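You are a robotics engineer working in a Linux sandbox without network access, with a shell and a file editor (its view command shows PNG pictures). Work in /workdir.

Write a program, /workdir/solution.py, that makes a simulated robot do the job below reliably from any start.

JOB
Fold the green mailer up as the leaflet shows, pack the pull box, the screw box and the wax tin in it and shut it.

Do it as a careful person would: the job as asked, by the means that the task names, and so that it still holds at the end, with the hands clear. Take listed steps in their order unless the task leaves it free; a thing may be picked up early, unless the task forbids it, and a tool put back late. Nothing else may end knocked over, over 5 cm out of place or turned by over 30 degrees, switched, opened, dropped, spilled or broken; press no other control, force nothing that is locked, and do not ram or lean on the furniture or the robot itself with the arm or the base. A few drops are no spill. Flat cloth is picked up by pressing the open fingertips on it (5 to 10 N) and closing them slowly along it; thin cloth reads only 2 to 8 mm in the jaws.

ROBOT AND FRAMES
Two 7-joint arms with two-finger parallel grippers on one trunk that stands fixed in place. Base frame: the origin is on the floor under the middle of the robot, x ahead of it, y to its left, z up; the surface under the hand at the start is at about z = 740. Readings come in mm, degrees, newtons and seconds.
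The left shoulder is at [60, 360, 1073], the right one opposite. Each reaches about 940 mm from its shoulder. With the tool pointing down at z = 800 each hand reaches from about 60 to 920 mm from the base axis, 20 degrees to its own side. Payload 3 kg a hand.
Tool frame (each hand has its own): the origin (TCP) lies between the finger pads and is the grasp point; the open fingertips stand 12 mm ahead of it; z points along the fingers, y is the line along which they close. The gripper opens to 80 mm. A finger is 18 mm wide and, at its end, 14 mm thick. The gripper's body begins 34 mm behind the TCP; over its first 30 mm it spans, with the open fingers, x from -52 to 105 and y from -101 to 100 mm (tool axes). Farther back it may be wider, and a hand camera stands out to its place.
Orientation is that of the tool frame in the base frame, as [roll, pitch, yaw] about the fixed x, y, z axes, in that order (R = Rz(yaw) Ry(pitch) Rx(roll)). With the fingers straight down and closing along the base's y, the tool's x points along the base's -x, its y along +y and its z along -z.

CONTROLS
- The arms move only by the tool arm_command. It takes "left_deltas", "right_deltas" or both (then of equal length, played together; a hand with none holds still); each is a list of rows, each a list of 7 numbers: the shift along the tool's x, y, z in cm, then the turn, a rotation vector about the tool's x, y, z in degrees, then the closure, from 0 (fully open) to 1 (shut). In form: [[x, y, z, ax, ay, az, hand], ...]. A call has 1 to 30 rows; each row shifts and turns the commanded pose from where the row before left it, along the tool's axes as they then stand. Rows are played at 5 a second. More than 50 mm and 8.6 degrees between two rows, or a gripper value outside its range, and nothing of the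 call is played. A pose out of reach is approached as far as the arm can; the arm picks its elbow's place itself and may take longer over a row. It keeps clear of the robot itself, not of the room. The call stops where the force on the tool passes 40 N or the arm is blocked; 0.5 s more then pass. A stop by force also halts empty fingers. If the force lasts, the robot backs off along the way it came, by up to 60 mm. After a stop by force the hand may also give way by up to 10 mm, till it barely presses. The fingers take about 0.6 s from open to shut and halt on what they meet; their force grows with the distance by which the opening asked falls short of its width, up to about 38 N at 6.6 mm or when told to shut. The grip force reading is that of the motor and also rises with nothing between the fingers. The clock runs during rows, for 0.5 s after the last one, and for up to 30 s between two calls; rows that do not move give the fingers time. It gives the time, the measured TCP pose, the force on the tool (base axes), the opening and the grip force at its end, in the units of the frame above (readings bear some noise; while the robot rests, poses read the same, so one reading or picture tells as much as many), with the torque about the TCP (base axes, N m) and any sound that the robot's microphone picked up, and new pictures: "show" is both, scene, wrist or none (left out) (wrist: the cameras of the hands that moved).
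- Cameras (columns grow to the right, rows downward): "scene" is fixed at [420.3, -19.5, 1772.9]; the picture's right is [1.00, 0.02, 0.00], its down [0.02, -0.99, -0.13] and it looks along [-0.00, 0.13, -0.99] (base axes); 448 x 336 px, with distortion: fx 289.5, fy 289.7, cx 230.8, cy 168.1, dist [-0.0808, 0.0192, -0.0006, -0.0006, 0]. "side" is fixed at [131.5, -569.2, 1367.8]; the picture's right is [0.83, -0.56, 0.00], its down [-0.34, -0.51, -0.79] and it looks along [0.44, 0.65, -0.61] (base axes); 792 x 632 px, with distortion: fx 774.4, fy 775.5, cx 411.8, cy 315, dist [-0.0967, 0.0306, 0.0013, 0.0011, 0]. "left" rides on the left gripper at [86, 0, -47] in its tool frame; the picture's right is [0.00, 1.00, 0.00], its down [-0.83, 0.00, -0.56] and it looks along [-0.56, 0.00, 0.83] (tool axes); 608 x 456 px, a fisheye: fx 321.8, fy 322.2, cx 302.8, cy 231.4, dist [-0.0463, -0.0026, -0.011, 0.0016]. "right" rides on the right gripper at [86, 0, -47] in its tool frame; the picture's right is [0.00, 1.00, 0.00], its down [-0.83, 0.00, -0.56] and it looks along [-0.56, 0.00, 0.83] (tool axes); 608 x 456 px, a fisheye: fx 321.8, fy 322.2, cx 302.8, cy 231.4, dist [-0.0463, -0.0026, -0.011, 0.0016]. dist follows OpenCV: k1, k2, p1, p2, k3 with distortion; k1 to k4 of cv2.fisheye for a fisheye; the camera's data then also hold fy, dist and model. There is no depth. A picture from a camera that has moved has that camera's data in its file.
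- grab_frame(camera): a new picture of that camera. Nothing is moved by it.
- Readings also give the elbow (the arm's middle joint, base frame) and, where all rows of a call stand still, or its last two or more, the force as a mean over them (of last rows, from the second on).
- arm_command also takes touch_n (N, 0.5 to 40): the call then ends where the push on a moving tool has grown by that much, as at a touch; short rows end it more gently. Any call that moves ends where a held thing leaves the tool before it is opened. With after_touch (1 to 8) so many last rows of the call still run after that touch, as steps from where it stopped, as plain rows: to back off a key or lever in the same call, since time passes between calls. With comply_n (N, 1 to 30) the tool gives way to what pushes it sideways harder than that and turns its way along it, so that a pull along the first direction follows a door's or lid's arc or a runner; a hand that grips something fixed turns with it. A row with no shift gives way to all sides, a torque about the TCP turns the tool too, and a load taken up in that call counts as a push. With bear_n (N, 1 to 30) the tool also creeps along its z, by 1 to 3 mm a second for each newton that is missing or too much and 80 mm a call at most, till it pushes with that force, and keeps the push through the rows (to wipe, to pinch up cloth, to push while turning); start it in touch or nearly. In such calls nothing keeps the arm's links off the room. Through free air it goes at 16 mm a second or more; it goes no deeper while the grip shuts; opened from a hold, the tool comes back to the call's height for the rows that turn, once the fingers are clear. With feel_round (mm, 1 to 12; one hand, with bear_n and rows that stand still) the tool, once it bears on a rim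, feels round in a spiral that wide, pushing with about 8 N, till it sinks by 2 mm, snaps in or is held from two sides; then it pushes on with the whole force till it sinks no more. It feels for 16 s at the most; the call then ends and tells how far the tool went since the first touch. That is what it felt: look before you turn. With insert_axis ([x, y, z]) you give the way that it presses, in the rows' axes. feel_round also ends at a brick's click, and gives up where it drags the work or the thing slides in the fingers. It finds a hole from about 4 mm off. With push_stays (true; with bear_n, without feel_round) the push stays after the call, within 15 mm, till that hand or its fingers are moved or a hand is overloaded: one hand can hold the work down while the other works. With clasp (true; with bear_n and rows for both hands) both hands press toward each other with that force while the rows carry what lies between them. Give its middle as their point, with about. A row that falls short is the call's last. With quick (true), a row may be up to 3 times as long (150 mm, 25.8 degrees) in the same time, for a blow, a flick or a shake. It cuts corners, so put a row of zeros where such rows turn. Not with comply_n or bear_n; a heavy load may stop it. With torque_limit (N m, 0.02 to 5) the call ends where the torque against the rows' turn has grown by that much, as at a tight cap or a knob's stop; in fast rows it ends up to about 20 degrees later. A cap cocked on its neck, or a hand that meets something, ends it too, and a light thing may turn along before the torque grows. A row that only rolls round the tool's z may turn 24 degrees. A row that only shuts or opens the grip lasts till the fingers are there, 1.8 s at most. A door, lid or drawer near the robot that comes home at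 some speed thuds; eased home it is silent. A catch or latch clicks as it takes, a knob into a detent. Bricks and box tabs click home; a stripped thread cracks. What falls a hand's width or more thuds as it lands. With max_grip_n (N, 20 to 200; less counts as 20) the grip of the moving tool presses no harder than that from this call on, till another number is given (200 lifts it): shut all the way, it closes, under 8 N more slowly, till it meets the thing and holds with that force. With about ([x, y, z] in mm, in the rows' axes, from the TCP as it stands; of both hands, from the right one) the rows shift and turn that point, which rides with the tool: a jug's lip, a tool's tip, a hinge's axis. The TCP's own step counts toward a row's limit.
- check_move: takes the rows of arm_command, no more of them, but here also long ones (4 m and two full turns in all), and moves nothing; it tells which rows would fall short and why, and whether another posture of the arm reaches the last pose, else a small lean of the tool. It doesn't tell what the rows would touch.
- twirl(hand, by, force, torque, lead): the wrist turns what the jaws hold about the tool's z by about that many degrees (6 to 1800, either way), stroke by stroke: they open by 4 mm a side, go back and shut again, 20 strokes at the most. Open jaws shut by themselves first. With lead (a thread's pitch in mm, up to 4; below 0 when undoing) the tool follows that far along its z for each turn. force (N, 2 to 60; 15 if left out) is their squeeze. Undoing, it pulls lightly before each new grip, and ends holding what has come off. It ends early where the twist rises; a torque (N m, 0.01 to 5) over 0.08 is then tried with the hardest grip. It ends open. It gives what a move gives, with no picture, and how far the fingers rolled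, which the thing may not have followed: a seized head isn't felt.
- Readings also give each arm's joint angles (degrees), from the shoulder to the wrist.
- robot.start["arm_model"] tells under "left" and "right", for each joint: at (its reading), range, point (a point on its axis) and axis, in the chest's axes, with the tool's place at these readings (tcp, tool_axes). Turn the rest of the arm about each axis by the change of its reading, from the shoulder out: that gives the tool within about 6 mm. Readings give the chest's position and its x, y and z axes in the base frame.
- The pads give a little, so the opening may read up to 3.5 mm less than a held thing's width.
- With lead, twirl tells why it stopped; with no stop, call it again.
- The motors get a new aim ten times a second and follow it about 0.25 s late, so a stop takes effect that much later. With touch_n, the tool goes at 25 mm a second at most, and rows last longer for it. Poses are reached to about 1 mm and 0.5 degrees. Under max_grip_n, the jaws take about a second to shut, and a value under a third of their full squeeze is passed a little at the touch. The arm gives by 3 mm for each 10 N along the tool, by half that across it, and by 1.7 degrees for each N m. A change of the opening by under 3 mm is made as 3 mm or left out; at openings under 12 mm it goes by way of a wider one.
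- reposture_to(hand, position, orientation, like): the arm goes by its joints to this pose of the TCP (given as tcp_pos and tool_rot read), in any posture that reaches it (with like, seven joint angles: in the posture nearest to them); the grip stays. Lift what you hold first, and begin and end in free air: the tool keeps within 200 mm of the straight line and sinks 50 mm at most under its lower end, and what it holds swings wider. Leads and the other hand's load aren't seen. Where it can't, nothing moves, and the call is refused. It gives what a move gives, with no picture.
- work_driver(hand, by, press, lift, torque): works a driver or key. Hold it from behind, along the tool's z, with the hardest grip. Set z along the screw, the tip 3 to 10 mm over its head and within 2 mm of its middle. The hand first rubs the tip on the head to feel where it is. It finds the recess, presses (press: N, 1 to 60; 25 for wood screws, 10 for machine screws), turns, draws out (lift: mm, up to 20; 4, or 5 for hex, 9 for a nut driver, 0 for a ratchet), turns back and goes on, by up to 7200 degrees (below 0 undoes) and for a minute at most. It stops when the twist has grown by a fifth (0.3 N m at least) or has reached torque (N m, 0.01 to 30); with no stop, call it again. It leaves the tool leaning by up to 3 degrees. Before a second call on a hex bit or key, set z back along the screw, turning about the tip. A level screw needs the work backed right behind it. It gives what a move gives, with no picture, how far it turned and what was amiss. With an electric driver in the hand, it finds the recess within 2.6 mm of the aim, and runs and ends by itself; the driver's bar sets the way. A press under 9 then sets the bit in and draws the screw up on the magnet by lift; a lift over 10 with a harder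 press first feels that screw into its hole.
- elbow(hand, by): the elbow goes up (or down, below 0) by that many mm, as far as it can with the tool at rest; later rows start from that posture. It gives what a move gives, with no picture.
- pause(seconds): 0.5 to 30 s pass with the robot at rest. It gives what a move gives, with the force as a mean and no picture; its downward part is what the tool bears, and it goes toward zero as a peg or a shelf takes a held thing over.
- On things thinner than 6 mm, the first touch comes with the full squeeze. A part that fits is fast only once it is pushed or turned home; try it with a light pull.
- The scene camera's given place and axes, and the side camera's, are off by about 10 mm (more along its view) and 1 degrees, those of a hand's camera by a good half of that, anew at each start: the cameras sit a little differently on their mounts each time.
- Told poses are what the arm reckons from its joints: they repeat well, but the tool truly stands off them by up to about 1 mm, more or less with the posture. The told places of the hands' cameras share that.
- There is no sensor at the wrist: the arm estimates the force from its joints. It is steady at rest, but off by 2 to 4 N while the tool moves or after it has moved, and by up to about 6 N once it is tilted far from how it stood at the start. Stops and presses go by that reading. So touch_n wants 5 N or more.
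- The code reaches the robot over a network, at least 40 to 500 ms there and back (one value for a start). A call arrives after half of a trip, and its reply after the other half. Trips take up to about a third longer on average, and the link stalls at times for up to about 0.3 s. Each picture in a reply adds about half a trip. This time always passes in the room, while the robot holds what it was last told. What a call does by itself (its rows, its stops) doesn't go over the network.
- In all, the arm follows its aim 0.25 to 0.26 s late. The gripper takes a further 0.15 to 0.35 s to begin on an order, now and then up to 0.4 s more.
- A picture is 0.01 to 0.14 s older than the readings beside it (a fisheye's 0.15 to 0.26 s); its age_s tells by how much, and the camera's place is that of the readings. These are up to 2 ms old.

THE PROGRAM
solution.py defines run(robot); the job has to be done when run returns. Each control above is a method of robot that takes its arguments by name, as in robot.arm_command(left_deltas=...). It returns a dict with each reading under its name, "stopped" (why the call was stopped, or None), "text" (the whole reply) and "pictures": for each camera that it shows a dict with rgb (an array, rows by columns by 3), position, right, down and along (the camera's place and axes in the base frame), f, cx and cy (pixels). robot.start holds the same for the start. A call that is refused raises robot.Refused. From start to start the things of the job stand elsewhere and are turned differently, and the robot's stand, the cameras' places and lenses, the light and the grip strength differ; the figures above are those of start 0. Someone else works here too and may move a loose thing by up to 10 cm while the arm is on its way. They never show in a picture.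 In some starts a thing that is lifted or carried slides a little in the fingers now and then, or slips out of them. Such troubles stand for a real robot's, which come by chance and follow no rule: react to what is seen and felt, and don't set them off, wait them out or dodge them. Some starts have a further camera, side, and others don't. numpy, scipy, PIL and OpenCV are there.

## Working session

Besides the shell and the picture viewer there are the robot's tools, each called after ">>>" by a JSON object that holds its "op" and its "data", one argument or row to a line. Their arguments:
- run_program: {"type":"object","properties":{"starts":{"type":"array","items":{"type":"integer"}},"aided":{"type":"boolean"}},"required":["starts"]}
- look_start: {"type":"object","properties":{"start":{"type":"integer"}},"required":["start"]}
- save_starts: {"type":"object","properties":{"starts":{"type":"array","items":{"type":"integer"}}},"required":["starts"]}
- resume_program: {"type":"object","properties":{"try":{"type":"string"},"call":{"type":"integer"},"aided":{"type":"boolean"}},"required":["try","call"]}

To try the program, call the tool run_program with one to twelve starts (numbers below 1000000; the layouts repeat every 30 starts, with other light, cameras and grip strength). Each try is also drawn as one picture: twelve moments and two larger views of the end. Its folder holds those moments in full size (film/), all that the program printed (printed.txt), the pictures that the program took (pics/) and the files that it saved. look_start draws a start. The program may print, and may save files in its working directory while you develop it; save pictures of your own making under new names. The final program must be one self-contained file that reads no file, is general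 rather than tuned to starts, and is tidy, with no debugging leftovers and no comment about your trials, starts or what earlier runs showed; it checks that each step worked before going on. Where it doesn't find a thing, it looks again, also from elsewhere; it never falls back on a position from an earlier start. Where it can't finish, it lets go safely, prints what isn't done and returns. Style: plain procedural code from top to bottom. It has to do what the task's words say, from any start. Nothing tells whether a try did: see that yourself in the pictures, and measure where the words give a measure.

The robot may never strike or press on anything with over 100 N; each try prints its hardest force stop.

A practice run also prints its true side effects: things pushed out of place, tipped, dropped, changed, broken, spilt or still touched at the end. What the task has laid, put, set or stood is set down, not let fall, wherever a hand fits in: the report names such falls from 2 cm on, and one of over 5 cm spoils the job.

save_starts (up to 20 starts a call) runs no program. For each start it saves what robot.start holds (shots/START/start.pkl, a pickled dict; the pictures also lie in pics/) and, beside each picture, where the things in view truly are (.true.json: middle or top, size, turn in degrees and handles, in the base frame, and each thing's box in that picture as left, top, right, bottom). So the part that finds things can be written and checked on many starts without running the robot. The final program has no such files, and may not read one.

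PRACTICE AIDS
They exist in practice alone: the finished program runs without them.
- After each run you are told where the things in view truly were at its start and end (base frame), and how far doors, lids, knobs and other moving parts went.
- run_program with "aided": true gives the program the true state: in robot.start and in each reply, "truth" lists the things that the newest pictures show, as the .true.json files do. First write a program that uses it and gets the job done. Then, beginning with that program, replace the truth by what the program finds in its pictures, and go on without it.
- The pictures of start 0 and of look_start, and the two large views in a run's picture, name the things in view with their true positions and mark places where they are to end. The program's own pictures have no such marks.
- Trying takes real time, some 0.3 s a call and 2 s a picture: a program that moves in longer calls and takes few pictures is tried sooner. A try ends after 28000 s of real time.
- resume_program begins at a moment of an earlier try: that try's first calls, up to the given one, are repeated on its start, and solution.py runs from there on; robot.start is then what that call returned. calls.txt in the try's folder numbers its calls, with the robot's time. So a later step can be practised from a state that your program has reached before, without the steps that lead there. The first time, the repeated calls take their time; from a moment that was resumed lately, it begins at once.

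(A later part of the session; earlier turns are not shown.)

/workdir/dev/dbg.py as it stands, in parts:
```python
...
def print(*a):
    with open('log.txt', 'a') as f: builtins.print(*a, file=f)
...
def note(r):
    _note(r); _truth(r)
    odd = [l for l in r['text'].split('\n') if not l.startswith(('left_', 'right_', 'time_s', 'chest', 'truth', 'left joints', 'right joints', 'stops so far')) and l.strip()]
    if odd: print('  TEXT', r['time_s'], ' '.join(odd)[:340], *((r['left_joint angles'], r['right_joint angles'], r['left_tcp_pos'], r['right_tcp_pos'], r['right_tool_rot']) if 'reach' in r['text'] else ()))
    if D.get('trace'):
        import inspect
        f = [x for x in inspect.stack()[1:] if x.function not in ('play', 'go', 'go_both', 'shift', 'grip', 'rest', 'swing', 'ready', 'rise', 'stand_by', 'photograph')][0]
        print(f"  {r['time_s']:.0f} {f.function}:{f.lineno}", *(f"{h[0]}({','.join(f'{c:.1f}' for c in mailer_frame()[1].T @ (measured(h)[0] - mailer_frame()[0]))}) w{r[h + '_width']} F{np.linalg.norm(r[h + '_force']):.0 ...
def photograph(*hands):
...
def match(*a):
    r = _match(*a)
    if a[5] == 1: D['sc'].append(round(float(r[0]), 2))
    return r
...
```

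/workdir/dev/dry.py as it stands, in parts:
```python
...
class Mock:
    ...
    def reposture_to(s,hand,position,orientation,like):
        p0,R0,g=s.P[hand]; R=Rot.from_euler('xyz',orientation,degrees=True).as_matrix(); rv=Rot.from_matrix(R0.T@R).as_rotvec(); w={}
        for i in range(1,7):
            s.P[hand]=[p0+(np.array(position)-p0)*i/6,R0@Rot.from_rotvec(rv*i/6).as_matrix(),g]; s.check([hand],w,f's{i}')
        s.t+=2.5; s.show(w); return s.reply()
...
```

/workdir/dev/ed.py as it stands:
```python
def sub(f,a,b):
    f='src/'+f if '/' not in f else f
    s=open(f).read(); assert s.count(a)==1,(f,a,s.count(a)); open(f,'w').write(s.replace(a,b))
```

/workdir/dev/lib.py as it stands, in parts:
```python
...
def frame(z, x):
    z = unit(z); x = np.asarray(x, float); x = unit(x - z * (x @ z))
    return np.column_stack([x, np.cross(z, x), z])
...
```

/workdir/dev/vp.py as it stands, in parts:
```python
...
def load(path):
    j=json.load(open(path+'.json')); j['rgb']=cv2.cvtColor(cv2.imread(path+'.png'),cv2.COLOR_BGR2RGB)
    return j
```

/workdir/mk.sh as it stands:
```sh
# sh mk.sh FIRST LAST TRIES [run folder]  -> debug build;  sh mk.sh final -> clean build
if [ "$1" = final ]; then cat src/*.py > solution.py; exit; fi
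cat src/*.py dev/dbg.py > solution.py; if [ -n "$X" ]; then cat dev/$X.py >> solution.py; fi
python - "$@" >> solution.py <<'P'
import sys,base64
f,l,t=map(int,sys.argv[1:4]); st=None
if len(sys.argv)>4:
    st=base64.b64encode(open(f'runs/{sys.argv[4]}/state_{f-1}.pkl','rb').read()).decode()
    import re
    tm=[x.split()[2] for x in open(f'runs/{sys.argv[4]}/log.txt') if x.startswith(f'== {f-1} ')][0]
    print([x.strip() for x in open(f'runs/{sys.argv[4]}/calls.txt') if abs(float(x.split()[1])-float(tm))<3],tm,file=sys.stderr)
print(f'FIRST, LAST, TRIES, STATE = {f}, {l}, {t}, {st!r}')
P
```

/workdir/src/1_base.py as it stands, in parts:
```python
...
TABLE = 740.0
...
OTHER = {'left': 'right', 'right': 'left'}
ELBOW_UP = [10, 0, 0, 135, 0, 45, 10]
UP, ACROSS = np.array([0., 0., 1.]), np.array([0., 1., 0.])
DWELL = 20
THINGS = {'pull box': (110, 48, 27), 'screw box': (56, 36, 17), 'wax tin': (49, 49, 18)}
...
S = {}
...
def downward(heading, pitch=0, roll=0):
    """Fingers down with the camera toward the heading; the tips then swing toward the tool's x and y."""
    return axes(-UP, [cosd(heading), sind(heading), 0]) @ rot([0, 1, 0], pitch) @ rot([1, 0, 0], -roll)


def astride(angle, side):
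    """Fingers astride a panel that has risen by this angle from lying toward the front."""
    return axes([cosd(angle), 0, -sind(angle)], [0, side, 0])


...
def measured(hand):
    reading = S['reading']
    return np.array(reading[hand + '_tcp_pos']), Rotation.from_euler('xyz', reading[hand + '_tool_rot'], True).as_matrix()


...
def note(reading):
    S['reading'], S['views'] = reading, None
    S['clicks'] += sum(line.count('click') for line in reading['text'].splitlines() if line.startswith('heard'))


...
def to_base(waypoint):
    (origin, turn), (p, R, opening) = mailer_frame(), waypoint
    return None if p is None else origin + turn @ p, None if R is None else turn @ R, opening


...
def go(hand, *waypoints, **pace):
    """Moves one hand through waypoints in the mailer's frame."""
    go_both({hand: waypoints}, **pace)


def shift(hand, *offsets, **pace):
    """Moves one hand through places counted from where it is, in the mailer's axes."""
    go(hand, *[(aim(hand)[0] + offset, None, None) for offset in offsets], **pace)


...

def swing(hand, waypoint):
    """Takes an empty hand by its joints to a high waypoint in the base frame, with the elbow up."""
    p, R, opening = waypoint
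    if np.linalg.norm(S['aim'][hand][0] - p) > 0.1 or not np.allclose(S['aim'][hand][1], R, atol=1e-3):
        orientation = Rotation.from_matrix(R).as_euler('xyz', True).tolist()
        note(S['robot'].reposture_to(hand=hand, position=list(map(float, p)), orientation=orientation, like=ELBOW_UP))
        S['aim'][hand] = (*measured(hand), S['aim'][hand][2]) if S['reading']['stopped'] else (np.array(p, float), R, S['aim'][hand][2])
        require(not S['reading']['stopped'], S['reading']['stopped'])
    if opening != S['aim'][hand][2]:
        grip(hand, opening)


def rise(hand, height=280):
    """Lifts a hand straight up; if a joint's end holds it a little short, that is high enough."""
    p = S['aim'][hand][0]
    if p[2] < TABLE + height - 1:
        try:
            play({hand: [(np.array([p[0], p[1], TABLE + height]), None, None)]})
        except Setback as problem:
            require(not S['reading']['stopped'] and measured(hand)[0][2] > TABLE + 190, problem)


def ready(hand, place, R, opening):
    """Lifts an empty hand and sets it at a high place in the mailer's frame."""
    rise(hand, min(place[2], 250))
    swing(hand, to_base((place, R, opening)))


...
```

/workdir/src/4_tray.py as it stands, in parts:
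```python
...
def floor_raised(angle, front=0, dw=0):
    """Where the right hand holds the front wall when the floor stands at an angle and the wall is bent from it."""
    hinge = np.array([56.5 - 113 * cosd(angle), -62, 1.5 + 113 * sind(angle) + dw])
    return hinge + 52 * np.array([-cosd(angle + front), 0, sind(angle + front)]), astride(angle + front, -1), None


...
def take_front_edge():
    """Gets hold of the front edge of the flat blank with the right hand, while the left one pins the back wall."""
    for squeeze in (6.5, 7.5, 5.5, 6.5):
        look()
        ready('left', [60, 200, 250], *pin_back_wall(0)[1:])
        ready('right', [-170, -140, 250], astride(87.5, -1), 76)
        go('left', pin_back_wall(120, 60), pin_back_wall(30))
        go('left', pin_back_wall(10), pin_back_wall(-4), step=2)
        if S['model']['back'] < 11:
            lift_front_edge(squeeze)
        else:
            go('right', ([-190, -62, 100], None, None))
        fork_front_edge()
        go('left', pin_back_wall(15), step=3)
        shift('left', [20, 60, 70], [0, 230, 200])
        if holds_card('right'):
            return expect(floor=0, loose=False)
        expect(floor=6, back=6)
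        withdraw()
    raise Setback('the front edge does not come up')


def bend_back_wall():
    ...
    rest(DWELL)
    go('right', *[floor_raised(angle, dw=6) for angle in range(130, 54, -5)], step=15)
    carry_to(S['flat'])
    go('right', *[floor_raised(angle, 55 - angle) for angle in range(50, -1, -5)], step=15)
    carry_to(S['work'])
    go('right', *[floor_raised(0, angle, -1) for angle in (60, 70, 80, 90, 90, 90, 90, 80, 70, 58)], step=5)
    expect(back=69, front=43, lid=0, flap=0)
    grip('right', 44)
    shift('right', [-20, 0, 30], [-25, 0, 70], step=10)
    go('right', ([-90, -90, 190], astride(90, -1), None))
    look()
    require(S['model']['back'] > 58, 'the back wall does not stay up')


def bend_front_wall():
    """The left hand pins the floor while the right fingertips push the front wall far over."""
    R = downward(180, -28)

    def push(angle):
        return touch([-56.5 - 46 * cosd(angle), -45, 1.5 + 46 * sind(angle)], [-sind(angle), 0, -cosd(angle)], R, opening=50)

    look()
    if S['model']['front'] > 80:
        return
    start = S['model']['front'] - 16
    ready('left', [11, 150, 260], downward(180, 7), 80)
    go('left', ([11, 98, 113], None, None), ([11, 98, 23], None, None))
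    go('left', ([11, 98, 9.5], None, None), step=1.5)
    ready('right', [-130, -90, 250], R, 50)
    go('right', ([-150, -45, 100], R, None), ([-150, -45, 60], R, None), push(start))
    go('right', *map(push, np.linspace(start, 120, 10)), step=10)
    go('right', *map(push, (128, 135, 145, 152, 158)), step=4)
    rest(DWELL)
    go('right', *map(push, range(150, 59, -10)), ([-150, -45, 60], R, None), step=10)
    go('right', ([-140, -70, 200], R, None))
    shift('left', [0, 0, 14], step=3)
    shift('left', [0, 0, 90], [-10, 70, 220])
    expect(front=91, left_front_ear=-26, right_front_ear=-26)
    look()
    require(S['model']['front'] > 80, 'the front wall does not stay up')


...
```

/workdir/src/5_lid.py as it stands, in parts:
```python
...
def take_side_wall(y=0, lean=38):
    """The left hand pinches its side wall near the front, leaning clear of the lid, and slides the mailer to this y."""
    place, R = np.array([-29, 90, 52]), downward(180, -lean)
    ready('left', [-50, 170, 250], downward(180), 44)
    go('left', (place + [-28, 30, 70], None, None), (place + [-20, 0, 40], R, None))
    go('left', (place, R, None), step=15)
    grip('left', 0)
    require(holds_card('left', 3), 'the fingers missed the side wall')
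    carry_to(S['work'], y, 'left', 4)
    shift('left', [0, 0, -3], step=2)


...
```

>>> {"op": "run_program", "data": {
  "starts": [46,47,48,59],
  "aided": true
}}

```text
start 46: the program ran to its end; ended at 1291 s after 528 calls; force stops 1, the hardest at 40 N; side effects: none; picture: runs/069_start46/film.png
truly, at the start (base frame, mm): green mailer middle [370.0, 44.0, 741.0], turned -70.0 degrees; pull box middle [499.0, 385.0, 753.0], turned 75.0 degrees; green mailer inside top [373.0, 46.0, 743.0], turned -70.0 degrees; screw box middle [388.0, -209.0, 748.0], turned -108.0 degrees; wax tin middle [503.0, -242.0, 749.0], turned -63.0 degrees; green mailer left lid wing middle [495.0, 200.0, 741.0], turned to 0.0 degrees (shut 90.0, open 0.0); green mailer lid middle [530.0, 103.0, 741.0], turned to -0.0 degrees (shut 90.0, open 0.0); green mailer left back ear middle [410.0, 181.0, 741.0], turned to 0.0 degrees (shut 90.0, open 0.0); green mailer tuck flap middle [606.0, 130.0, 741.0], turned to -0.0 degrees (shut 90.0, open 0.0); green mailer back wall middle [451.0, 74.0, 741.0], turned to -0.0 degrees (shut 90.0, open 0.0); green mailer right inner wall middle [434.0, -133.0, 741.0], turned to 0.0 degrees (shut 90.0, open 0.0); green mailer right wall top middle [423.0, -102.0, 741.0], turned to 0.0 degrees (shut 90.0, open 0.0); green mailer left outer wall middle [328.0, 160.0, 741.0], turned to -0.0 degrees (shut 90.0, open 0.0); green mailer left wall top middle [316.0, 191.0, 741.0], turned to 0.0 degrees (shut 90.0, open 0.0); green mailer right lid wing middle [566.0, 5.0, 741.0], turned to 0.0 degrees (shut 90.0, open 0.0); green mailer right outer wall middle [412.0, -71.0, 741.0], turned to -0.0 degrees (shut 90.0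, open 0.0)
truly, at the end (base frame, mm): green mailer middle [449.0, 0.0, 741.0], turned -89.0 degrees; pull box middle [479.0, 1.0, 756.0], turned -89.0 degrees; green mailer inside top [453.0, 0.0, 743.0], turned -89.0 degrees; screw box middle [436.0, 27.0, 751.0], turned -89.0 degrees; wax tin middle [430.0, -31.0, 752.0], turned -93.0 degrees; green mailer left wall top middle [447.0, 90.0, 801.0], turned to 90.3 degrees (shut 90.0, open 0.0); green mailer right wall top middle [450.0, -90.0, 800.0], turned to 93.2 degrees (shut 90.0, open 0.0); green mailer right outer wall middle [450.0, -93.0, 771.0], turned to 89.5 degrees (shut 90.0, open 0.0); green mailer left outer wall middle [447.0, 94.0, 771.0], turned to 89.5 degrees (shut 90.0, open 0.0); green mailer left lid wing middle [448.0, 83.0, 777.0], turned to 89.0 degrees (shut 90.0, open 0.0); green mailer right lid wing middle [451.0, -82.0, 776.0], turned to 89.0 degrees (shut 90.0, open 0.0); green mailer left inner wall middle [448.0, 87.0, 771.0], turned to 89.0 degrees (shut 90.0, open 0.0); green mailer right front ear middle [418.0, -90.0, 770.0], turned to 89.5 degrees (shut 90.0, open 0.0); green mailer left back ear middle [479.0, 91.0, 769.0], turned to 89.5 degrees (shut 90.0, open 0.0); green mailer right inner wall middle [450.0, -86.0, 771.0], turned to 86.1 degrees (shut 90.0, open 0.0); green mailer left front ear middle [416.0, 90.0, 770.0], turned to 89.5 degrees (shut 90.0, open 0.0)
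truly, parts that move: green mailer left lid wing turns from 90 (shut) to 0 (open) degrees: 0 at the start, 0 to 147.6 on the way, 89 at the end; green mailer lid turns from 90 (shut) to 0 (open) degrees: -0 at the start, -107.8 to 91.4 on the way, 91.4 at the end; green mailer left back ear turns from 90 (shut) to 0 (open) degrees: 0 at the start, 0 to 135.8 on the way, 89.5 at the end; green mailer tuck flap turns from 90 (shut) to 0 (open) degrees: -0 at the start, -0 to 109.1 on the way, 88.2 at the end; green mailer back wall turns from 90 (shut) to 0 (open) degrees: -0 at the start, -0 to 137.2 on the way, 91 at the end; green mailer right inner wall turns from 90 (shut) to 0 (open) degrees: 0 at the start, -0.4 to 108.4 on the way, 86.1 at the end; green mailer right wall top turns from 90 (shut) to 0 (open) degrees: 0 at the start, -0.6 to 98.5 on the way, 93.2 at the end; green mailer left outer wall turns from 90 (shut) to 0 (open) degrees: -0 at the start, -0.1 to 90.5 on the way, 89.5 at the end
Could not raise the front wall: stopped in row 9 (left hand): the force on the tool passed its limit at 40 N (the readings are from after the stop); the commanded pose is now the measured one
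Could not pack the pull box: stopped in row 5 (left hand): the force on the tool changed by as much as was asked; the commanded pose now lies on the row's line, as far along as the tool got
ok

start 47: the program ran to its end; ended at 310 s after 163 calls; force stops 0; side effects: none; picture: runs/069_start47/film.png
truly, at the start (base frame, mm): green mailer middle [420.0, 69.0, 741.0], turned -115.0 degrees; pull box middle [446.0, 342.0, 753.0], turned 125.0 degrees; green mailer inside top [424.0, 67.0, 743.0], turned -115.0 degrees; screw box middle [388.0, -276.0, 748.0], turned -113.0 degrees; wax tin middle [549.0, -277.0, 749.0], turned -59.0 degrees; green mailer left back ear middle [545.0, 137.0, 741.0], turned to 0.0 degrees (shut 90.0, open 0.0); green mailer left wall top middle [486.0, 210.0, 741.0], turned to 0.0 degrees (shut 90.0, open 0.0); green mailer left inner wall middle [500.0, 239.0, 741.0], turned to 0.0 degrees (shut 90.0, open 0.0); green mailer left outer wall middle [472.0, 180.0, 741.0], turned to -0.0 degrees (shut 90.0, open 0.0); green mailer left lid wing middle [619.0, 90.0, 741.0], turned to 0.0 degrees (shut 90.0, open 0.0); green mailer left front ear middle [392.0, 209.0, 741.0], turned to -0.0 degrees (shut 90.0, open 0.0); green mailer back wall middle [498.0, 32.0, 741.0], turned to -0.0 degrees (shut 90.0, open 0.0); green mailer lid middle [575.0, -3.0, 741.0], turned to -0.0 degrees (shut 90.0, open 0.0); green mailer front wall middle [342.0, 105.0, 741.0], turned to 0.0 degrees (shut 90.0, open 0.0); green mailer tuck flap middle [648.0, -37.0, 741.0], turned to -0.0 degrees (shut 90.0, open 0.0); green mailer right lid wing middle [531.0, -97.0, 741.0], turned to 0.0 degrees (shut 90.0, open 0.0)
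truly, at the end (base frame, mm): green mailer middle [434.0, -2.0, 741.0], turned -90.0 degrees; pull box middle [442.0, 440.0, 753.0], turned 180.0 degrees; green mailer inside top [438.0, -2.0, 743.0], turned -90.0 degrees; screw box middle [440.0, -480.0, 748.0], turned -90.0 degrees; wax tin middle [540.0, -440.0, 749.0], turned -59.0 degrees; green mailer left lid wing middle [529.0, 102.0, 850.0], turned to 0.2 degrees (shut 90.0, open 0.0); green mailer right lid wing middle [529.0, -106.0, 850.0], turned to 0.2 degrees (shut 90.0, open 0.0); green mailer left inner wall middle [434.0, 186.0, 742.0], turned to -0.0 degrees (shut 90.0, open 0.0); green mailer right inner wall middle [433.0, -190.0, 742.0], turned to -0.0 degrees (shut 90.0, open 0.0); green mailer left wall top middle [434.0, 154.0, 742.0], turned to -0.0 degrees (shut 90.0, open 0.0); green mailer left back ear middle [500.0, 113.0, 768.0], turned to -0.1 degrees (shut 90.0, open 0.0); green mailer right wall top middle [433.0, -158.0, 742.0], turned to 0.0 degrees (shut 90.0, open 0.0); green mailer right back ear middle [499.0, -117.0, 768.0], turned to -0.1 degrees (shut 90.0, open 0.0); green mailer left outer wall middle [434.0, 121.0, 742.0], turned to 0.1 degrees (shut 90.0, open 0.0); green mailer tuck flap middle [555.0, -2.0, 925.0], turned to 1.1 degrees (shut 90.0, open 0.0); green mailer left front ear middle [356.0, 113.0, 760.0], turned to 0.1 degrees (shut 90.0, open 0.0)
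truly, parts that move: green mailer left back ear turns from 90 (shut) to 0 (open) degrees: 0 at the start, -0.1 to 0.1 on the way, -0.1 at the end; green mailer left wall top turns from 90 (shut) to 0 (open) degrees: 0 at the start, 0 to 0 on the way, -0 at the end; green mailer left inner wall turns from 90 (shut) to 0 (open) degrees: 0 at the start, 0 to 0 on the way, -0 at the end; green mailer left outer wall turns from 90 (shut) to 0 (open) degrees: -0 at the start, -0.9 to 2.4 on the way, 0.1 at the end; green mailer left lid wing turns from 90 (shut) to 0 (open) degrees: 0 at the start, 0 to 0.3 on the way, 0.2 at the end; green mailer left front ear turns from 90 (shut) to 0 (open) degrees: -0 at the start, -0 to 0.1 on the way, 0.1 at the end; green mailer back wall turns from 90 (shut) to 0 (open) degrees: -0 at the start, -0 to 138.2 on the way, 70.3 at the end; green mailer lid turns from 90 (shut) to 0 (open) degrees: -0 at the start, -0 to 8.6 on the way, 0 at the end
Could not raise the back wall: out of reach
Could not raise the back wall: out of reach
Could not raise the back wall: out of reach

start 48: the program ran to its end; ended at 346 s after 184 calls; force stops 0; side effects: none; picture: runs/069_start48/film.png
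truly, at the start (base frame, mm): green mailer middle [487.0, -60.0, 741.0], turned -120.0 degrees; pull box middle [536.0, 219.0, 753.0], turned 54.0 degrees; green mailer inside top [490.0, -62.0, 743.0], turned -120.0 degrees; screw box middle [462.0, -362.0, 748.0], turned -108.0 degrees; wax tin middle [537.0, -336.0, 749.0], turned -61.0 degrees; green mailer right inner wall middle [393.0, -222.0, 741.0], turned to 0.0 degrees (shut 90.0, open 0.0); green mailer right back ear middle [503.0, -201.0, 741.0], turned to 0.0 degrees (shut 90.0, open 0.0); green mailer right wall top middle [409.0, -194.0, 741.0], turned to 0.0 degrees (shut 90.0, open 0.0); green mailer right outer wall middle [425.0, -166.0, 741.0], turned to -0.0 degrees (shut 90.0, open 0.0); green mailer right lid wing middle [583.0, -235.0, 741.0], turned to 0.0 degrees (shut 90.0, open 0.0); green mailer left front ear middle [471.0, 82.0, 741.0], turned to -0.0 degrees (shut 90.0, open 0.0); green mailer right front ear middle [356.0, -116.0, 741.0], turned to -0.0 degrees (shut 90.0, open 0.0); green mailer left outer wall middle [549.0, 47.0, 741.0], turned to -0.0 degrees (shut 90.0, open 0.0); green mailer left wall top middle [565.0, 75.0, 741.0], turned to 0.0 degrees (shut 90.0, open 0.0); green mailer back wall middle [561.0, -103.0, 741.0], turned to -0.0 degrees (shut 90.0, open 0.0); green mailer left inner wall middle [581.0, 103.0, 741.0], turned to 0.0 degrees (shut 90.0, open 0.0)
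truly, at the end (base frame, mm): green mailer middle [455.0, -4.0, 741.0], turned -90.0 degrees; pull box middle [540.0, 440.0, 753.0], turned 1.0 degrees; green mailer inside top [459.0, -4.0, 743.0], turned -90.0 degrees; screw box middle [440.0, -461.0, 748.0], turned -90.0 degrees; wax tin middle [541.0, -440.0, 749.0], turned -61.0 degrees; green mailer left lid wing middle [551.0, 99.0, 849.0], turned to 0.5 degrees (shut 90.0, open 0.0); green mailer right lid wing middle [550.0, -108.0, 849.0], turned to 0.2 degrees (shut 90.0, open 0.0); green mailer left inner wall middle [456.0, 184.0, 742.0], turned to -0.0 degrees (shut 90.0, open 0.0); green mailer right inner wall middle [453.0, -192.0, 742.0], turned to -0.0 degrees (shut 90.0, open 0.0); green mailer left wall top middle [456.0, 152.0, 742.0], turned to -0.0 degrees (shut 90.0, open 0.0); green mailer left back ear middle [521.0, 110.0, 768.0], turned to 0.5 degrees (shut 90.0, open 0.0); green mailer right wall top middle [453.0, -160.0, 742.0], turned to 0.0 degrees (shut 90.0, open 0.0); green mailer right back ear middle [520.0, -119.0, 768.0], turned to 0.1 degrees (shut 90.0, open 0.0); green mailer left outer wall middle [456.0, 119.0, 742.0], turned to 0.3 degrees (shut 90.0, open 0.0); green mailer right outer wall middle [454.0, -127.0, 742.0], turned to 0.2 degrees (shut 90.0, open 0.0); green mailer tuck flap middle [578.0, -5.0, 924.0], turned to 0.9 degrees (shut 90.0, open 0.0)
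truly, parts that move: green mailer right inner wall turns from 90 (shut) to 0 (open) degrees: 0 at the start, 0 to 0 on the way, -0 at the end; green mailer right back ear turns from 90 (shut) to 0 (open) degrees: 0 at the start, -0.4 to 0.1 on the way, 0.1 at the end; green mailer right wall top turns from 90 (shut) to 0 (open) degrees: 0 at the start, 0 to 0 on the way, 0 at the end; green mailer right outer wall turns from 90 (shut) to 0 (open) degrees: -0 at the start, -2.1 to 3.4 on the way, 0.2 at the end; green mailer right lid wing turns from 90 (shut) to 0 (open) degrees: 0 at the start, 0 to 0.2 on the way, 0.2 at the end; green mailer left front ear turns from 90 (shut) to 0 (open) degrees: -0 at the start, -0 to 0.1 on the way, 0.1 at the end; green mailer right front ear turns from 90 (shut) to 0 (open) degrees: -0 at the start, -0 to -0 on the way, 0 at the end; green mailer left outer wall turns from 90 (shut) to 0 (open) degrees: -0 at the start, -0 to 3 on the way, 0.3 at the end
Could not clear the space round it: stopped in row 6 (left hand): the held thing left the tool; the commanded pose is now the measured one
Could not raise the back wall: out of reach
Could not raise the back wall: out of reach
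Could not raise the back wall: out of reach

start 59: the program ran to its end; ended at 356 s after 184 calls; force stops 1, the hardest at 40 N; side effects: none; picture: runs/069_start59/film.png
truly, at the start (base frame, mm): green mailer middle [427.0, -127.0, 741.0], turned -77.0 degrees; pull box middle [527.0, 225.0, 753.0], turned 112.0 degrees; green mailer inside top [431.0, -126.0, 743.0], turned -77.0 degrees; screw box middle [464.0, -397.0, 748.0], turned -86.0 degrees; wax tin middle [531.0, -396.0, 749.0], turned -80.0 degrees; green mailer left back ear middle [485.0, 4.0, 741.0], turned to 0.0 degrees (shut 90.0, open 0.0); green mailer right inner wall middle [468.0, -311.0, 741.0], turned to 0.0 degrees (shut 90.0, open 0.0); green mailer left wall top middle [393.0, 25.0, 741.0], turned to 0.0 degrees (shut 90.0, open 0.0); green mailer left inner wall middle [386.0, 57.0, 741.0], turned to 0.0 degrees (shut 90.0, open 0.0); green mailer left lid wing middle [572.0, 11.0, 741.0], turned to 0.0 degrees (shut 90.0, open 0.0); green mailer left outer wall middle [400.0, -7.0, 741.0], turned to -0.0 degrees (shut 90.0, open 0.0); green mailer right wall top middle [461.0, -279.0, 741.0], turned to 0.0 degrees (shut 90.0, open 0.0); green mailer right outer wall middle [454.0, -247.0, 741.0], turned to -0.0 degrees (shut 90.0, open 0.0); green mailer right front ear middle [369.0, -257.0, 741.0], turned to -0.0 degrees (shut 90.0, open 0.0); green mailer back wall middle [511.0, -108.0, 741.0], turned to -0.0 degrees (shut 90.0, open 0.0); green mailer lid middle [593.0, -90.0, 741.0], turned to -0.0 degrees (shut 90.0, open 0.0)
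truly, at the end (base frame, mm): green mailer middle [463.0, -1.0, 797.0], turned -90.0 degrees; pull box middle [521.0, 440.0, 753.0], turned 180.0 degrees; green mailer inside top [465.0, -1.0, 793.0], turned -90.0 degrees; screw box middle [441.0, -440.0, 748.0], turned -90.0 degrees; wax tin middle [560.0, -439.0, 749.0], turned -80.0 degrees; green mailer left inner wall middle [463.0, 187.0, 796.0], turned to 0.0 degrees (shut 90.0, open 0.0); green mailer right inner wall middle [460.0, -189.0, 796.0], turned to -0.0 degrees (shut 90.0, open 0.0); green mailer left front ear middle [442.0, 114.0, 879.0], turned to -0.0 degrees (shut 90.0, open 0.0); green mailer right front ear middle [440.0, -116.0, 879.0], turned to 0.0 degrees (shut 90.0, open 0.0); green mailer left wall top middle [463.0, 155.0, 796.0], turned to 0.0 degrees (shut 90.0, open 0.0); green mailer right wall top middle [461.0, -157.0, 796.0], turned to -0.0 degrees (shut 90.0, open 0.0); green mailer right outer wall middle [461.0, -124.0, 797.0], turned to -1.1 degrees (shut 90.0, open 0.0); green mailer left outer wall middle [463.0, 122.0, 797.0], turned to -1.0 degrees (shut 90.0, open 0.0); green mailer right back ear middle [504.0, -116.0, 742.0], turned to 0.2 degrees (shut 90.0, open 0.0); green mailer left back ear middle [506.0, 114.0, 742.0], turned to 0.1 degrees (shut 90.0, open 0.0); green mailer front wall middle [441.0, -1.0, 880.0], turned to -1.2 degrees (shut 90.0, open 0.0)
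truly, parts that move: green mailer left back ear turns from 90 (shut) to 0 (open) degrees: 0 at the start, 0 to 0.1 on the way, 0.1 at the end; green mailer right inner wall turns from 90 (shut) to 0 (open) degrees: 0 at the start, 0 to 0 on the way, -0 at the end; green mailer left wall top turns from 90 (shut) to 0 (open) degrees: 0 at the start, 0 to 0.1 on the way, 0 at the end; green mailer left inner wall turns from 90 (shut) to 0 (open) degrees: 0 at the start, 0 to 0 on the way, 0 at the end; green mailer left lid wing turns from 90 (shut) to 0 (open) degrees: 0 at the start, 0 to 0.2 on the way, 0.2 at the end; green mailer left outer wall turns from 90 (shut) to 0 (open) degrees: -0 at the start, -1 to 2.3 on the way, -1 at the end; green mailer right wall top turns from 90 (shut) to 0 (open) degrees: 0 at the start, 0 to 0 on the way, -0 at the end; green mailer right outer wall turns from 90 (shut) to 0 (open) degrees: -0 at the start, -2.7 to 2.7 on the way, -1.1 at the end
Could not raise the back wall: stopped in row 15 (right hand): the force on the tool passed its limit at 40 N (the readings are from after the stop); the commanded pose is now the measured one
Could not raise the back wall: the mailer does not look as it should
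Could not raise the back wall: the mailer does not look as it should
```

```bash
cd /workdir; for s in 46 47 48 59; do echo "--- $s"; grep -h "'work'" runs/069_start$s/log.txt; grep -B4 -A3 -E "TEXT.*(reach|limit at)" runs/069_start$s/log.txt | head -24 | cut -c1-380; done
```

```text
--- 46
{'work': 450, 'flat': 450, 'crease': 420, 'stand': np.int64(760)}
  338 bend_front_wall:903 l(12.7,97.9,15.8) w80.0 F20 (453,-2,741,0,t0) front=40 back=70
  340 bend_front_wall:903 l(12.7,97.9,15.8) w80.0 F19 (453,-2,741,0,t0) front=40 back=70
  342 bend_front_wall:904 l(12.8,97.9,15.8) w80.0 F20 r(-109.2,-44.4,21.5) w49.9 F2 (453,-2,741,0,t0) front=40 back=70
  346 bend_front_wall:905 l(13.4,97.4,15.6) w80.0 F17 r(-45.6,-44.6,55.8) w50.2 F4 (455,-3,741,1,t0) front=116 back=70
  TEXT 348.0 stopped in row 9 (left hand): the force on the tool passed its limit at 40 N (the readings are from after the stop); the commanded pose is now the measured one
  348 bend_front_wall:906 l(13.4,97.8,16.1) w80.0 F3 r(-27.1,-43.7,45.0) w49.9 F4 (459,-2,741,1,t0) front=136 back=70 LFE=-3 RFE=-3
Could not raise the front wall: stopped in row 9 (left hand): the force on the tool passed its limit at 40 N (the readings are from after the stop); the commanded pose is now the measured one ['run:1439', 'bend_front_wall:906', 'go:170', 'go_both:165', 'play:1420', 'play:138', 'require:32']
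  350 withdraw:224 l(13.4,97.7,16.0) w80.0 F3 r(-27.2,-43.7,44.9) w49.9 F4 (459,-2,741,1,t0) front=136 back=70 LFE=-3 RFE=-3
--
  TEXT astray 350.8 left 6.9 F3
  353 withdraw:236 l(17.7,97.3,59.2) w80.0 F3 r(-27.1,-43.7,44.8) w49.9 F3 (459,-2,741,1,t0) front=136 back=70 LFE=-3 RFE=-3
  354 withdraw:236 l(17.7,97.3,59.0) w80.0 F3 r(-27.2,-44.2,44.5) w61.8 F3 (461,2,741,1,t0) front=135 back=70 LFE=-2 RFE=-2
  356 withdraw:236 l(17.8,97.4,58.9) w80.0 F2 r(-51.3,-44.6,86.9) w62.1 F1 (487,3,742,2,t0) front=78 back=70
  TEXT 356.9 right hand out of reach, approached as far as the arm can: row 2 (row 2: the arm would meet the other arm; short by 20.0 mm and 0.0 degrees) [22.4, 22.6, 9.2, 134.5, -0.2, 29.1, 31.0] [-59.9, -22.4, 106.7, 154.8, -21.0, 0.0, 72.5] [471.5, 94.7, 799.0] [402.2, -46.5, 870.9] [179.8, 28.0, -179.9]
  357 make_way:218 l(17.8,97.4,59.0) w80.0 F2 r(-51.2,-43.9,130.9) w62.1 F1 (487,3,742,2,t0) front=78 back=70
The right hand could not leave: out of reach
  359 make_way:218 r(-51.1,-43.7,130.9) w62.1 F1 (487,3,742,2,t0) front=78 back=70
--- 47
{'work': np.int64(430), 'flat': np.int64(405), 'crease': np.int64(375), 'stand': np.int64(700)}
  276 carry_to:832 r(-85.8,-62.0,45.1) w2.6 F5 (434,-2,742,0,t0) front=52 back=69
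  280 bend_back_wall:880 r(-83.6,-62.3,46.6) w2.6 F7 (434,-2,742,0,t0) front=56 back=70
  283 bend_back_wall:882 r(-83.5,-62.2,47.0) w43.8 F5 (434,-2,741,0,t0) front=42 back=70
  285 bend_back_wall:883 r(-108.3,-62.3,114.3) w43.8 F5 (434,-2,741,0,t0) front=42 back=70
  TEXT 286.3 right hand out of reach, approached as far as the arm can: row 3 (row 3: joint 6, 7 at its end (1 is at the shoulder); short by 8.0 mm and 3.0 degrees) [43.3, -17.3, -55.0, 145.0, 32.7, 57.4, 59.5] [104.0, 21.4, -61.8, 130.2, -159.5, -32.7, 118.8] [481.7, 346.4, 999.0] [333.9, -80.6, 902.9] [-168.8, 0.1, -90.1]
  286 bend_back_wall:884 r(-96.1,-80.6,162.9) w43.8 F3 (434,-2,741,0,t0) front=42 back=70
Could not raise the back wall: out of reach ['run:1439', 'bend_back_wall:884', 'go:170', 'go_both:165', 'play:1420', 'play:138', 'require:32']
  288 withdraw:224 r(-96.3,-80.4,162.8) w43.8 F4 (434,-2,741,0,t0) front=42 back=70
  289 withdraw:236 r(-96.3,-80.4,162.8) w43.8 F4 (434,-2,741,0,t0) front=42 back=70
  291 withdraw:236 r(-96.3,-80.4,162.8) w43.8 F3 (434,-2,741,0,t0) front=42 back=70
  292 withdraw:236 r(-96.4,-80.4,162.8) w55.8 F4 (434,-2,741,0,t0) front=42 back=70
  TEXT 292.6 right hand out of reach, approached as far as the arm can: row 1 (row 1: joint 6, 7 at its end (1 is at the shoulder); short by 6.0 mm and 0.0 degrees) [38.5, -20.7, -54.1, 141.3, 27.1, 63.9, 62.8] [105.5, 20.3, -63.0, 130.8, -160.3, -32.3, 119.5] [481.1, 379.7, 1036.2] [332.4, -81.5, 906.5] [-168.5, 0.7, -90.1]
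  293 withdraw:236 r(-97.6,-81.5,166.5) w55.8 F4 (434,-2,741,0,t0) front=42 back=70
The right hand could not back out: out of reach
  TEXT 293.4 right hand out of reach, approached as far as the arm can: row 1 (row 1: joint 6, 7 at its end (1 is at the shoulder); short by 25.0 mm and 0.0 degrees) [38.5, -20.7, -54.1, 141.2, 27.1, 63.9, 62.8] [106.6, 19.9, -64.0, 130.9, -161.1, -32.5, 119.8] [481.2, 380.1, 1035.8] [332.6, -81.9, 910.2] [-168.3, 0.7, -89.7]
  293 make_way:218 r(-97.4,-81.9,170.2) w55.8 F4 (434,-2,741,0,t0) front=42 back=70
The right hand could not leave: out of reach
  TEXT 294.2 right hand out of reach, approached as far as the arm can: row 1 (row 1: joint 6, 7 at its end (1 is at the shoulder); short by 23.0 mm and 0.0 degrees) [38.5, -20.7, -54.1, 141.3, 27.1, 63.9, 62.8] [107.4, 19.7, -65.0, 130.8, -161.3, -33.0, 119.8] [481.2, 380.0, 1035.9] [333.0, -82.4, 913.6] [-168.3, 0.7, -89.7]
  294 look:462 r(-97.0,-82.4,173.6) w55.8 F2 (434,-2,741,0,t0) front=42 back=70
Could not raise the back wall: out of reach ['run:1439', 'bend_back_wall:859', 'look:462', 'stand_by:451', 'rise:201', 'require:32']
  296 withdraw:224 r(-97.0,-82.4,173.5) w55.8 F2 (434,-2,741,0,t0) front=42 back=70
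  297 withdraw:236 r(-97.1,-82.4,173.6) w67.8 F4 (434,-2,741,0,t0) front=42 back=70
  TEXT 297.8 right hand out of reach, approached as far as the arm can: row 1 (row 1: joint 6, 7 at its end (1 is at the shoulder); short by 6.0 mm and 0.0 degrees) [38.5, -20.7, -54.1, 141.2, 27.1, 63.9, 62.8] [109.6, 18.9, -67.3, 131.5, -161.3, -32.6, 119.7] [481.1, 380.2, 1035.9] [331.4, -83.1, 917.1] [-168.1, 1.4, -89.7]
  298 withdraw:236 r(-98.6,-83.1,177.1) w67.8 F2 (434,-2,741,0,t0) front=42 back=70
--- 48
{'work': 450, 'flat': 450, 'crease': 420, 'stand': np.int64(795)}
  313 carry_to:832 r(-86.8,-61.7,44.9) w2.7 F2 (455,-3,742,0,t0) front=52 back=68
  317 bend_back_wall:880 r(-84.9,-62.4,47.2) w2.7 F10 (455,-4,741,0,t0) front=55 back=70
  319 bend_back_wall:882 r(-84.8,-62.6,47.6) w44.5 F2 (455,-4,741,0,t0) front=41 back=70
  322 bend_back_wall:883 r(-109.6,-61.7,114.6) w44.5 F2 (455,-4,741,0,t0) front=41 back=70
  TEXT 323.2 right hand out of reach, approached as far as the arm can: row 3 (row 3: joint 6, 7 at its end (1 is at the shoulder); short by 9.0 mm and 4.0 degrees) [-18.8, -2.4, 6.8, 135.5, 46.1, 66.1, 51.3] [97.3, 21.6, -56.3, 127.7, -162.0, -32.4, 119.6] [526.0, 346.2, 999.1] [352.5, -80.1, 901.8] [-168.1, 0.0, -89.9]
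  323 bend_back_wall:884 r(-97.5,-80.1,161.8) w44.5 F2 (455,-4,741,0,t0) front=41 back=70
Could not raise the back wall: out of reach ['run:1439', 'bend_back_wall:884', 'go:170', 'go_both:165', 'play:1420', 'play:138', 'require:32']
  325 withdraw:224 r(-97.5,-80.1,162.8) w44.5 F1 (455,-4,741,0,t0) front=41 back=70
  326 withdraw:236 r(-97.4,-80.1,162.8) w44.5 F1 (455,-4,741,0,t0) front=41 back=70
  328 withdraw:236 r(-97.4,-80.1,162.8) w44.5 F1 (455,-4,741,0,t0) front=41 back=70
  329 withdraw:236 r(-97.7,-79.9,162.7) w56.3 F2 (455,-4,741,0,t0) front=41 back=70
  TEXT 329.6 right hand out of reach, approached as far as the arm can: row 1 (row 1: joint 6, 7 at its end (1 is at the shoulder); short by 6.0 mm and 0.0 degrees) [-21.0, -4.2, 4.2, 131.7, 42.5, 72.7, 52.6] [98.1, 20.6, -57.1, 128.0, -162.4, -32.4, 119.9] [526.4, 379.8, 1036.5] [352.5, -80.7, 906.5] [-168.0, 0.6, -89.9]
  330 withdraw:236 r(-97.5,-80.7,166.5) w56.3 F2 (455,-4,741,0,t0) front=41 back=70
The right hand could not back out: out of reach
  TEXT 330.5 right hand out of reach, approached as far as the arm can: row 1 (row 1: joint 6, 7 at its end (1 is at the shoulder); short by 25.0 mm and 0.0 degrees) [-21.0, -4.2, 4.3, 131.7, 42.5, 72.7, 52.6] [99.2, 20.4, -58.3, 128.0, -162.6, -32.9, 119.9] [526.4, 379.8, 1036.4] [351.7, -81.1, 909.6] [-168.1, 0.5, -89.9]
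  330 make_way:218 r(-98.3,-81.1,169.6) w56.3 F1 (455,-4,741,0,t0) front=41 back=70
The right hand could not leave: out of reach
  TEXT 331.3 right hand out of reach, approached as far as the arm can: row 1 (row 1: joint 5, 6, 7 at its end (1 is at the shoulder); short by 23.0 mm and 0.0 degrees) [-21.0, -4.2, 4.3, 131.7, 42.5, 72.7, 52.6] [100.8, 19.8, -59.9, 128.6, -162.7, -32.6, 119.9] [526.4, 379.8, 1036.5] [351.2, -82.2, 912.9] [-167.7, 0.9, -89.9]
  331 look:462 r(-98.8,-82.2,172.9) w56.3 F2 (455,-4,741,0,t0) front=41 back=70
Could not raise the back wall: out of reach ['run:1439', 'bend_back_wall:859', 'look:462', 'stand_by:451', 'rise:201', 'require:32']
  333 withdraw:224 r(-98.6,-82.1,172.9) w56.3 F2 (455,-4,741,0,t0) front=41 back=70
  334 withdraw:236 r(-98.6,-82.1,172.9) w68.5 F2 (455,-4,741,0,t0) front=41 back=70
  TEXT 334.7 right hand out of reach, approached as far as the arm can: row 1 (row 1: joint 5, 6, 7 at its end (1 is at the shoulder); short by 6.0 mm and 0.0 degrees) [-21.0, -4.2, 4.3, 131.7, 42.5, 72.7, 52.6] [102.7, 18.9, -61.6, 129.1, -163.2, -32.4, 119.9] [526.6, 380.0, 1036.3] [350.0, -82.7, 917.1] [-167.4, 1.3, -89.4]
  335 withdraw:236 r(-100.0,-82.7,177.1) w68.5 F1 (455,-4,741,0,t0) front=41 back=70
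--- 59
{'work': 450, 'flat': 450, 'crease': 420, 'stand': np.int64(775)}
  265 bend_back_wall:874 r(158.7,-63.2,126.3) w2.5 F9 (505,-2,782,0,t135) front=-7 back=134
  266 bend_back_wall:874 r(167.0,-62.6,119.7) w2.8 F10 (508,-2,781,0,t139) front=-9 back=137 lid=2
  267 bend_back_wall:874 r(176.0,-62.8,113.6) w3.1 F13 (512,-2,781,0,t144) front=-11 back=139 lid=6 ROW=-3
  288 bend_back_wall:875 r(176.0,-63.0,113.3) w3.1 F11 (511,-2,781,0,t145) front=-10 back=139 lid=6 ROW=-3
  TEXT 291.6 stopped in row 15 (right hand): the force on the tool passed its limit at 40 N (the readings are from after the stop); the commanded pose is now the measured one
  292 bend_back_wall:876 r(13.9,-60.7,165.6) w2.5 F1 (462,-1,797,0,t76) back=76
Could not raise the back wall: stopped in row 15 (right hand): the force on the tool passed its limit at 40 N (the readings are from after the stop); the commanded pose is now the measured one ['run:1439', 'bend_back_wall:876', 'go:170', 'go_both:165', 'play:1420', 'play:138', 'require:32']
  293 withdraw:224 r(15.0,-60.8,166.1) w2.5 F0 (463,-1,798,-1,t76) back=76
```

```bash
cd /workdir; cat > dev/ik.py <<'E'
import pickle,glob,numpy as np,cv2
from scipy.optimize import least_squares
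from scipy.spatial.transform import Rotation as Rot
st=pickle.load(open(sorted(glob.glob('/workdir/shots/*/start.pkl'))[0],'rb')); AM=st['arm_model']; CH=np.array([0,0,1073.])
def fk(h,q):
    m=AM[h]; R=np.eye(3); t=np.zeros(3); pts=[]
    for i in range(7):
        p=np.array(m['point'][i]); a=np.array(m['axis'][i]); pts.append(R@p+t+CH)
        r=cv2.Rodrigues(a/np.linalg.norm(a)*np.radians(q[i]-m['at'][i]))[0]
        t=t+R@(p-r@p); R=R@r
    return R@m['tcp']+t+CH, R@np.array(m['tool_axes']).T, pts
def swivel(h,q):
    P=fk(h,q)[2]; s,e,w=P[0],P[3],P[4]; a=(w-s)/np.linalg.norm(w-s); u=np.array([0,0,1.])-a*a[2]; u/=np.linalg.norm(u)
    o=np.cross(u,a)*(1 if h=='left' else -1)
    return np.degrees(np.arctan2((e-s)@o,(e-s)@u))
def ik(h,p,R,q0,sw):
    def f(q):
        a,B,_=fk(h,q); return np.r_[a-p,Rot.from_matrix(R.T@B).as_rotvec(True)*3,(swivel(h,q)-sw)*.5]
    r=least_squares(f,q0); return r.x,np.abs(r.fun).max()
E
cat > /tmp/t3.py <<'E'
import sys,glob; sys.path.insert(0,'dev'); from ik import *
exec(''.join(open(f).read() for f in sorted(glob.glob('src/*.py'))))
np.set_printoptions(precision=0,suppress=True)
for q in ([104.0, 21.4, -61.8, 130.2, -159.5, -32.7, 118.8],[-59.9, -22.4, 106.7, 154.8, -21.0, 0.0, 72.5]): print(fk('right',q)[0],swivel('right',q))
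for sw in (0,30,50):
  print('swivel',sw)
  q=np.array([-10,30,50,135,0,45,10.])
  o=np.array([405,0,740.])
  for nm,(p,R,_) in [('ready',([-170,-140,250],astride(87.5,-1),0)),('pad',([-150,-64,12],astride(87.5,-1),0)),('fork',([-135,-62,25],astride(55,-1),0)),('fork',([-115,-62,70],astride(47,-1),0))]+[(a,floor_raised(a)) for a in (55,75,100,130)]+[(0,floor_raised(0,58)),(0,floor_raised(0,90))]:
    q,e=ik('right',o+p,R,q,sw); print(' ',nm,q,round(e,1),fk('right',q)[2][3])
E
python /tmp/t3.py
```

```text
[334. -81. 903.] -18.865374779829853
[402. -46. 871.] -21.51674062510919
swivel 0
  ready [ 53. -47.   0. 172.  -2.  53. -36.] 0.0 [ -45. -497. 1350.]
  pad [ 69.  20.  -4. 160.  25.  -2. -51.] 0.8 [ 135. -188. 1340.]
  fork [ 86.  36.  -0. 152.  73. -37. -75.] 0.0 [  80. -107. 1278.]
  fork [ 85.  33.  -0. 152.  79. -44. -82.] 0.0 [  81. -119. 1292.]
  55 [  70.   18.   -0.  146.   94.  -33. -119.] 0.0 [ 121. -194. 1348.]
  75 [  48.   21.   -0.  117.  160.  -34. -206.] 0.0 [ 188. -220. 1339.]
  100 [  32.   44.   -0.   81.  186.  -64. -241.] 0.0 [ 295. -212. 1245.]
  130 [  37.   90.  -69.   27.  263. -109. -255.] 30.5 [ 358. -230. 1043.]
  0 [  71.   96.  -31.   27.  180.  -92. -193.] 129.1 [200. -84. 969.]
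  0 [  46.   33.   -0.  117.  180.  -30. -224.] 0.0 [ 228. -187. 1293.]
swivel 30
  ready [-99.  53. 148. 170. -32.  60. -14.] 0.0 [  70. -573. 1321.]
  pad [-115.  -21.  180.  160.   34.   -3.  -58.] 14.9 [ 140. -188. 1339.]
  fork [-137.  -47.  215.  149.   71.  -62.  -89.] 0.0 [ 229. -136. 1240.]
  fork [-140.  -44.  218.  150.   72.  -70.  -92.] 0.0 [ 232. -150. 1254.]
  55 [-170.  -35.  239.  145.   81.  -59. -121.] 0.0 [ 261. -253. 1308.]
  75 [-182.  -35.  242.  123.  117.  -48. -170.] 0.0 [ 274. -296. 1311.]
  100 [-172.  -50.  221.   82.  154.  -67. -219.] 0.0 [ 333. -269. 1228.]
  130 [-167. -100.  291.   27.   91. -111. -225.] 30.5 [ 350. -212. 1049.]
  0 [-130.  -67.  391.  -85.  -86.  -55. -142.] 0.0 [ 262. -185. 1261.]
  0 [-150.  -67.  393.  -65.  -36.  -58. -204.] 0.0 [ 309. -265. 1262.]
swivel 50
  ready [-83.  63. 132. 168. -47.  71.  -1.] 0.0 [ 150. -608. 1266.]
  pad [-28.  54.  63. 152. -96.  47.  29.] 0.0 [ 340. -423. 1229.]
  fork [ -18.   52.   67.  157. -119.   74.   56.] 0.0 [ 339. -370. 1243.]
  fork [ -24.   50.   77.  160. -118.   81.   55.] 0.0 [ 326. -389. 1260.]
  55 [ -45.   50.   90.  155. -108.   68.   32.] 0.0 [ 290. -473. 1276.]
  75 [-49.  50.  89. 144. -82.  58.   6.] 0.0 [ 281. -490. 1276.]
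  100 [-39.  51.  78. 122. -49.  66. -23.] 0.0 [ 310. -460. 1258.]
  130 [-16.  64.  59.  82. -26.  94. -44.] 0.0 [ 370. -373. 1176.]
  0 [ -28.   52.   71.  155. -117.   68.   45.] 0.0 [ 330. -417. 1248.]
  0 [-37.  53.  70. 145. -81.  50.   8.] 0.0 [ 323. -458. 1240.]
```

```bash
cd /workdir; cat > /tmp/e1.py <<'E'
import sys; sys.path.insert(0,'dev')
from ed import sub
sub('1_base.py', "ELBOW_UP = [10, 0, 0, 135, 0, 45, 10]\n", "ELBOW_UP = [10, 0, 0, 135, 0, 45, 10]\nELBOW_OUT = {'left': [65, 58, -110, 160, 60, 65, 0], 'right': [-65, 58, 110, 160, -60, 65, 0]}\n")
sub('1_base.py', '''def swing(hand, waypoint):
    """Takes an empty hand by its joints to a high waypoint in the base frame, with the elbow up."""''', '''def swing(hand, waypoint, elbow_out=False):
    """Takes an empty hand by its joints to a high waypoint in the base frame.

    With the elbow out, the wrist stays clear of its joints' ends while the fingers point away from the robot."""''')
sub('1_base.py', '''        note(S['robot'].reposture_to(hand=hand, position=list(map(float, p)), orientation=orientation, like=ELBOW_UP))''',
'''        posture = ELBOW_OUT[hand] if elbow_out else ELBOW_UP
        note(S['robot'].reposture_to(hand=hand, position=list(map(float, p)), orientation=orientation, like=posture))''')
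sub('1_base.py', "def ready(hand, place, R, opening):", "def ready(hand, place, R, opening, elbow_out=False):")
sub('1_base.py', "    swing(hand, to_base((place, R, opening)))", "    swing(hand, to_base((place, R, opening)), elbow_out)")
sub('1_base.py', "measured(hand)[0][2] > TABLE + 190", "measured(hand)[0][2] > TABLE + 160")
sub('4_tray.py', "ready('right', [-170, -140, 250], astride(87.5, -1), 76)", "ready('right', [-170, -140, 250], astride(87.5, -1), 76, elbow_out=True)")
sub('4_tray.py', "ready('right', [-130, -90, 250], R, 50)", "ready('right', [-130, -90, 250], R, 50, elbow_out=True)")
sub('5_lid.py', "ready('left', [-50, 170, 250], downward(180), 44)", "ready('left', [-50, 170, 250], downward(180), 44, elbow_out=True)")
sub('4_tray.py', """    shift('right', [-20, 0, 30], [-25, 0, 70], step=10)
    go('right', ([-90, -90, 190], astride(90, -1), None))
""", """    shift('right', [-20, 0, 30], [-30, 0, 100], step=10)
""")
s=open('dev/dbg.py').read()
s=s.replace("""        print(f"  {r['time_s']:.0f} {f.function}""","""        open('joints.txt', 'a').write(f"{r['time_s']} {f.function}:{f.lineno} {list(r['left_joint angles'])} {list(r['right_joint angles'])}\\n")
        print(f"  {r['time_s']:.0f} {f.function}""")
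open('dev/dbg.py','w').write(s)
E
python /tmp/e1.py; sh mk.sh 0 14 3
cat > dev/jl.py <<'E'
"""python dev/jl.py RUNFOLDER [all regex]: joints near their ends or the wrist near straight"""
import sys,re; sys.path.insert(0,'/workdir/dev'); from ik import *
RG=np.array(AM['right']['range']); last={}; seen=None
for l in open(f'runs/{sys.argv[1]}/joints.txt'):
    m=re.match(r'(\S+) (\S+) (\[.*?\]) (\[.*?\])',l); 
    for h,q in (('left',eval(m[3])),('right',eval(m[4]))):
        q=np.array(q)
        if h in last and np.abs(q-last[h]).max()<1.5: continue
        last[h]=q; mg=np.minimum(q-RG[:,0],RG[:,1]-q)
        if (len(sys.argv)>2 and re.search(sys.argv[2],m[2])) or (len(sys.argv)==2 and (mg.min()<10 or q[5]<8)):
            print(m[1],m[2],h[0],q.round().astype(int).tolist(),'sw',round(swivel(h,q)))
E
```

```text
(no output)
```

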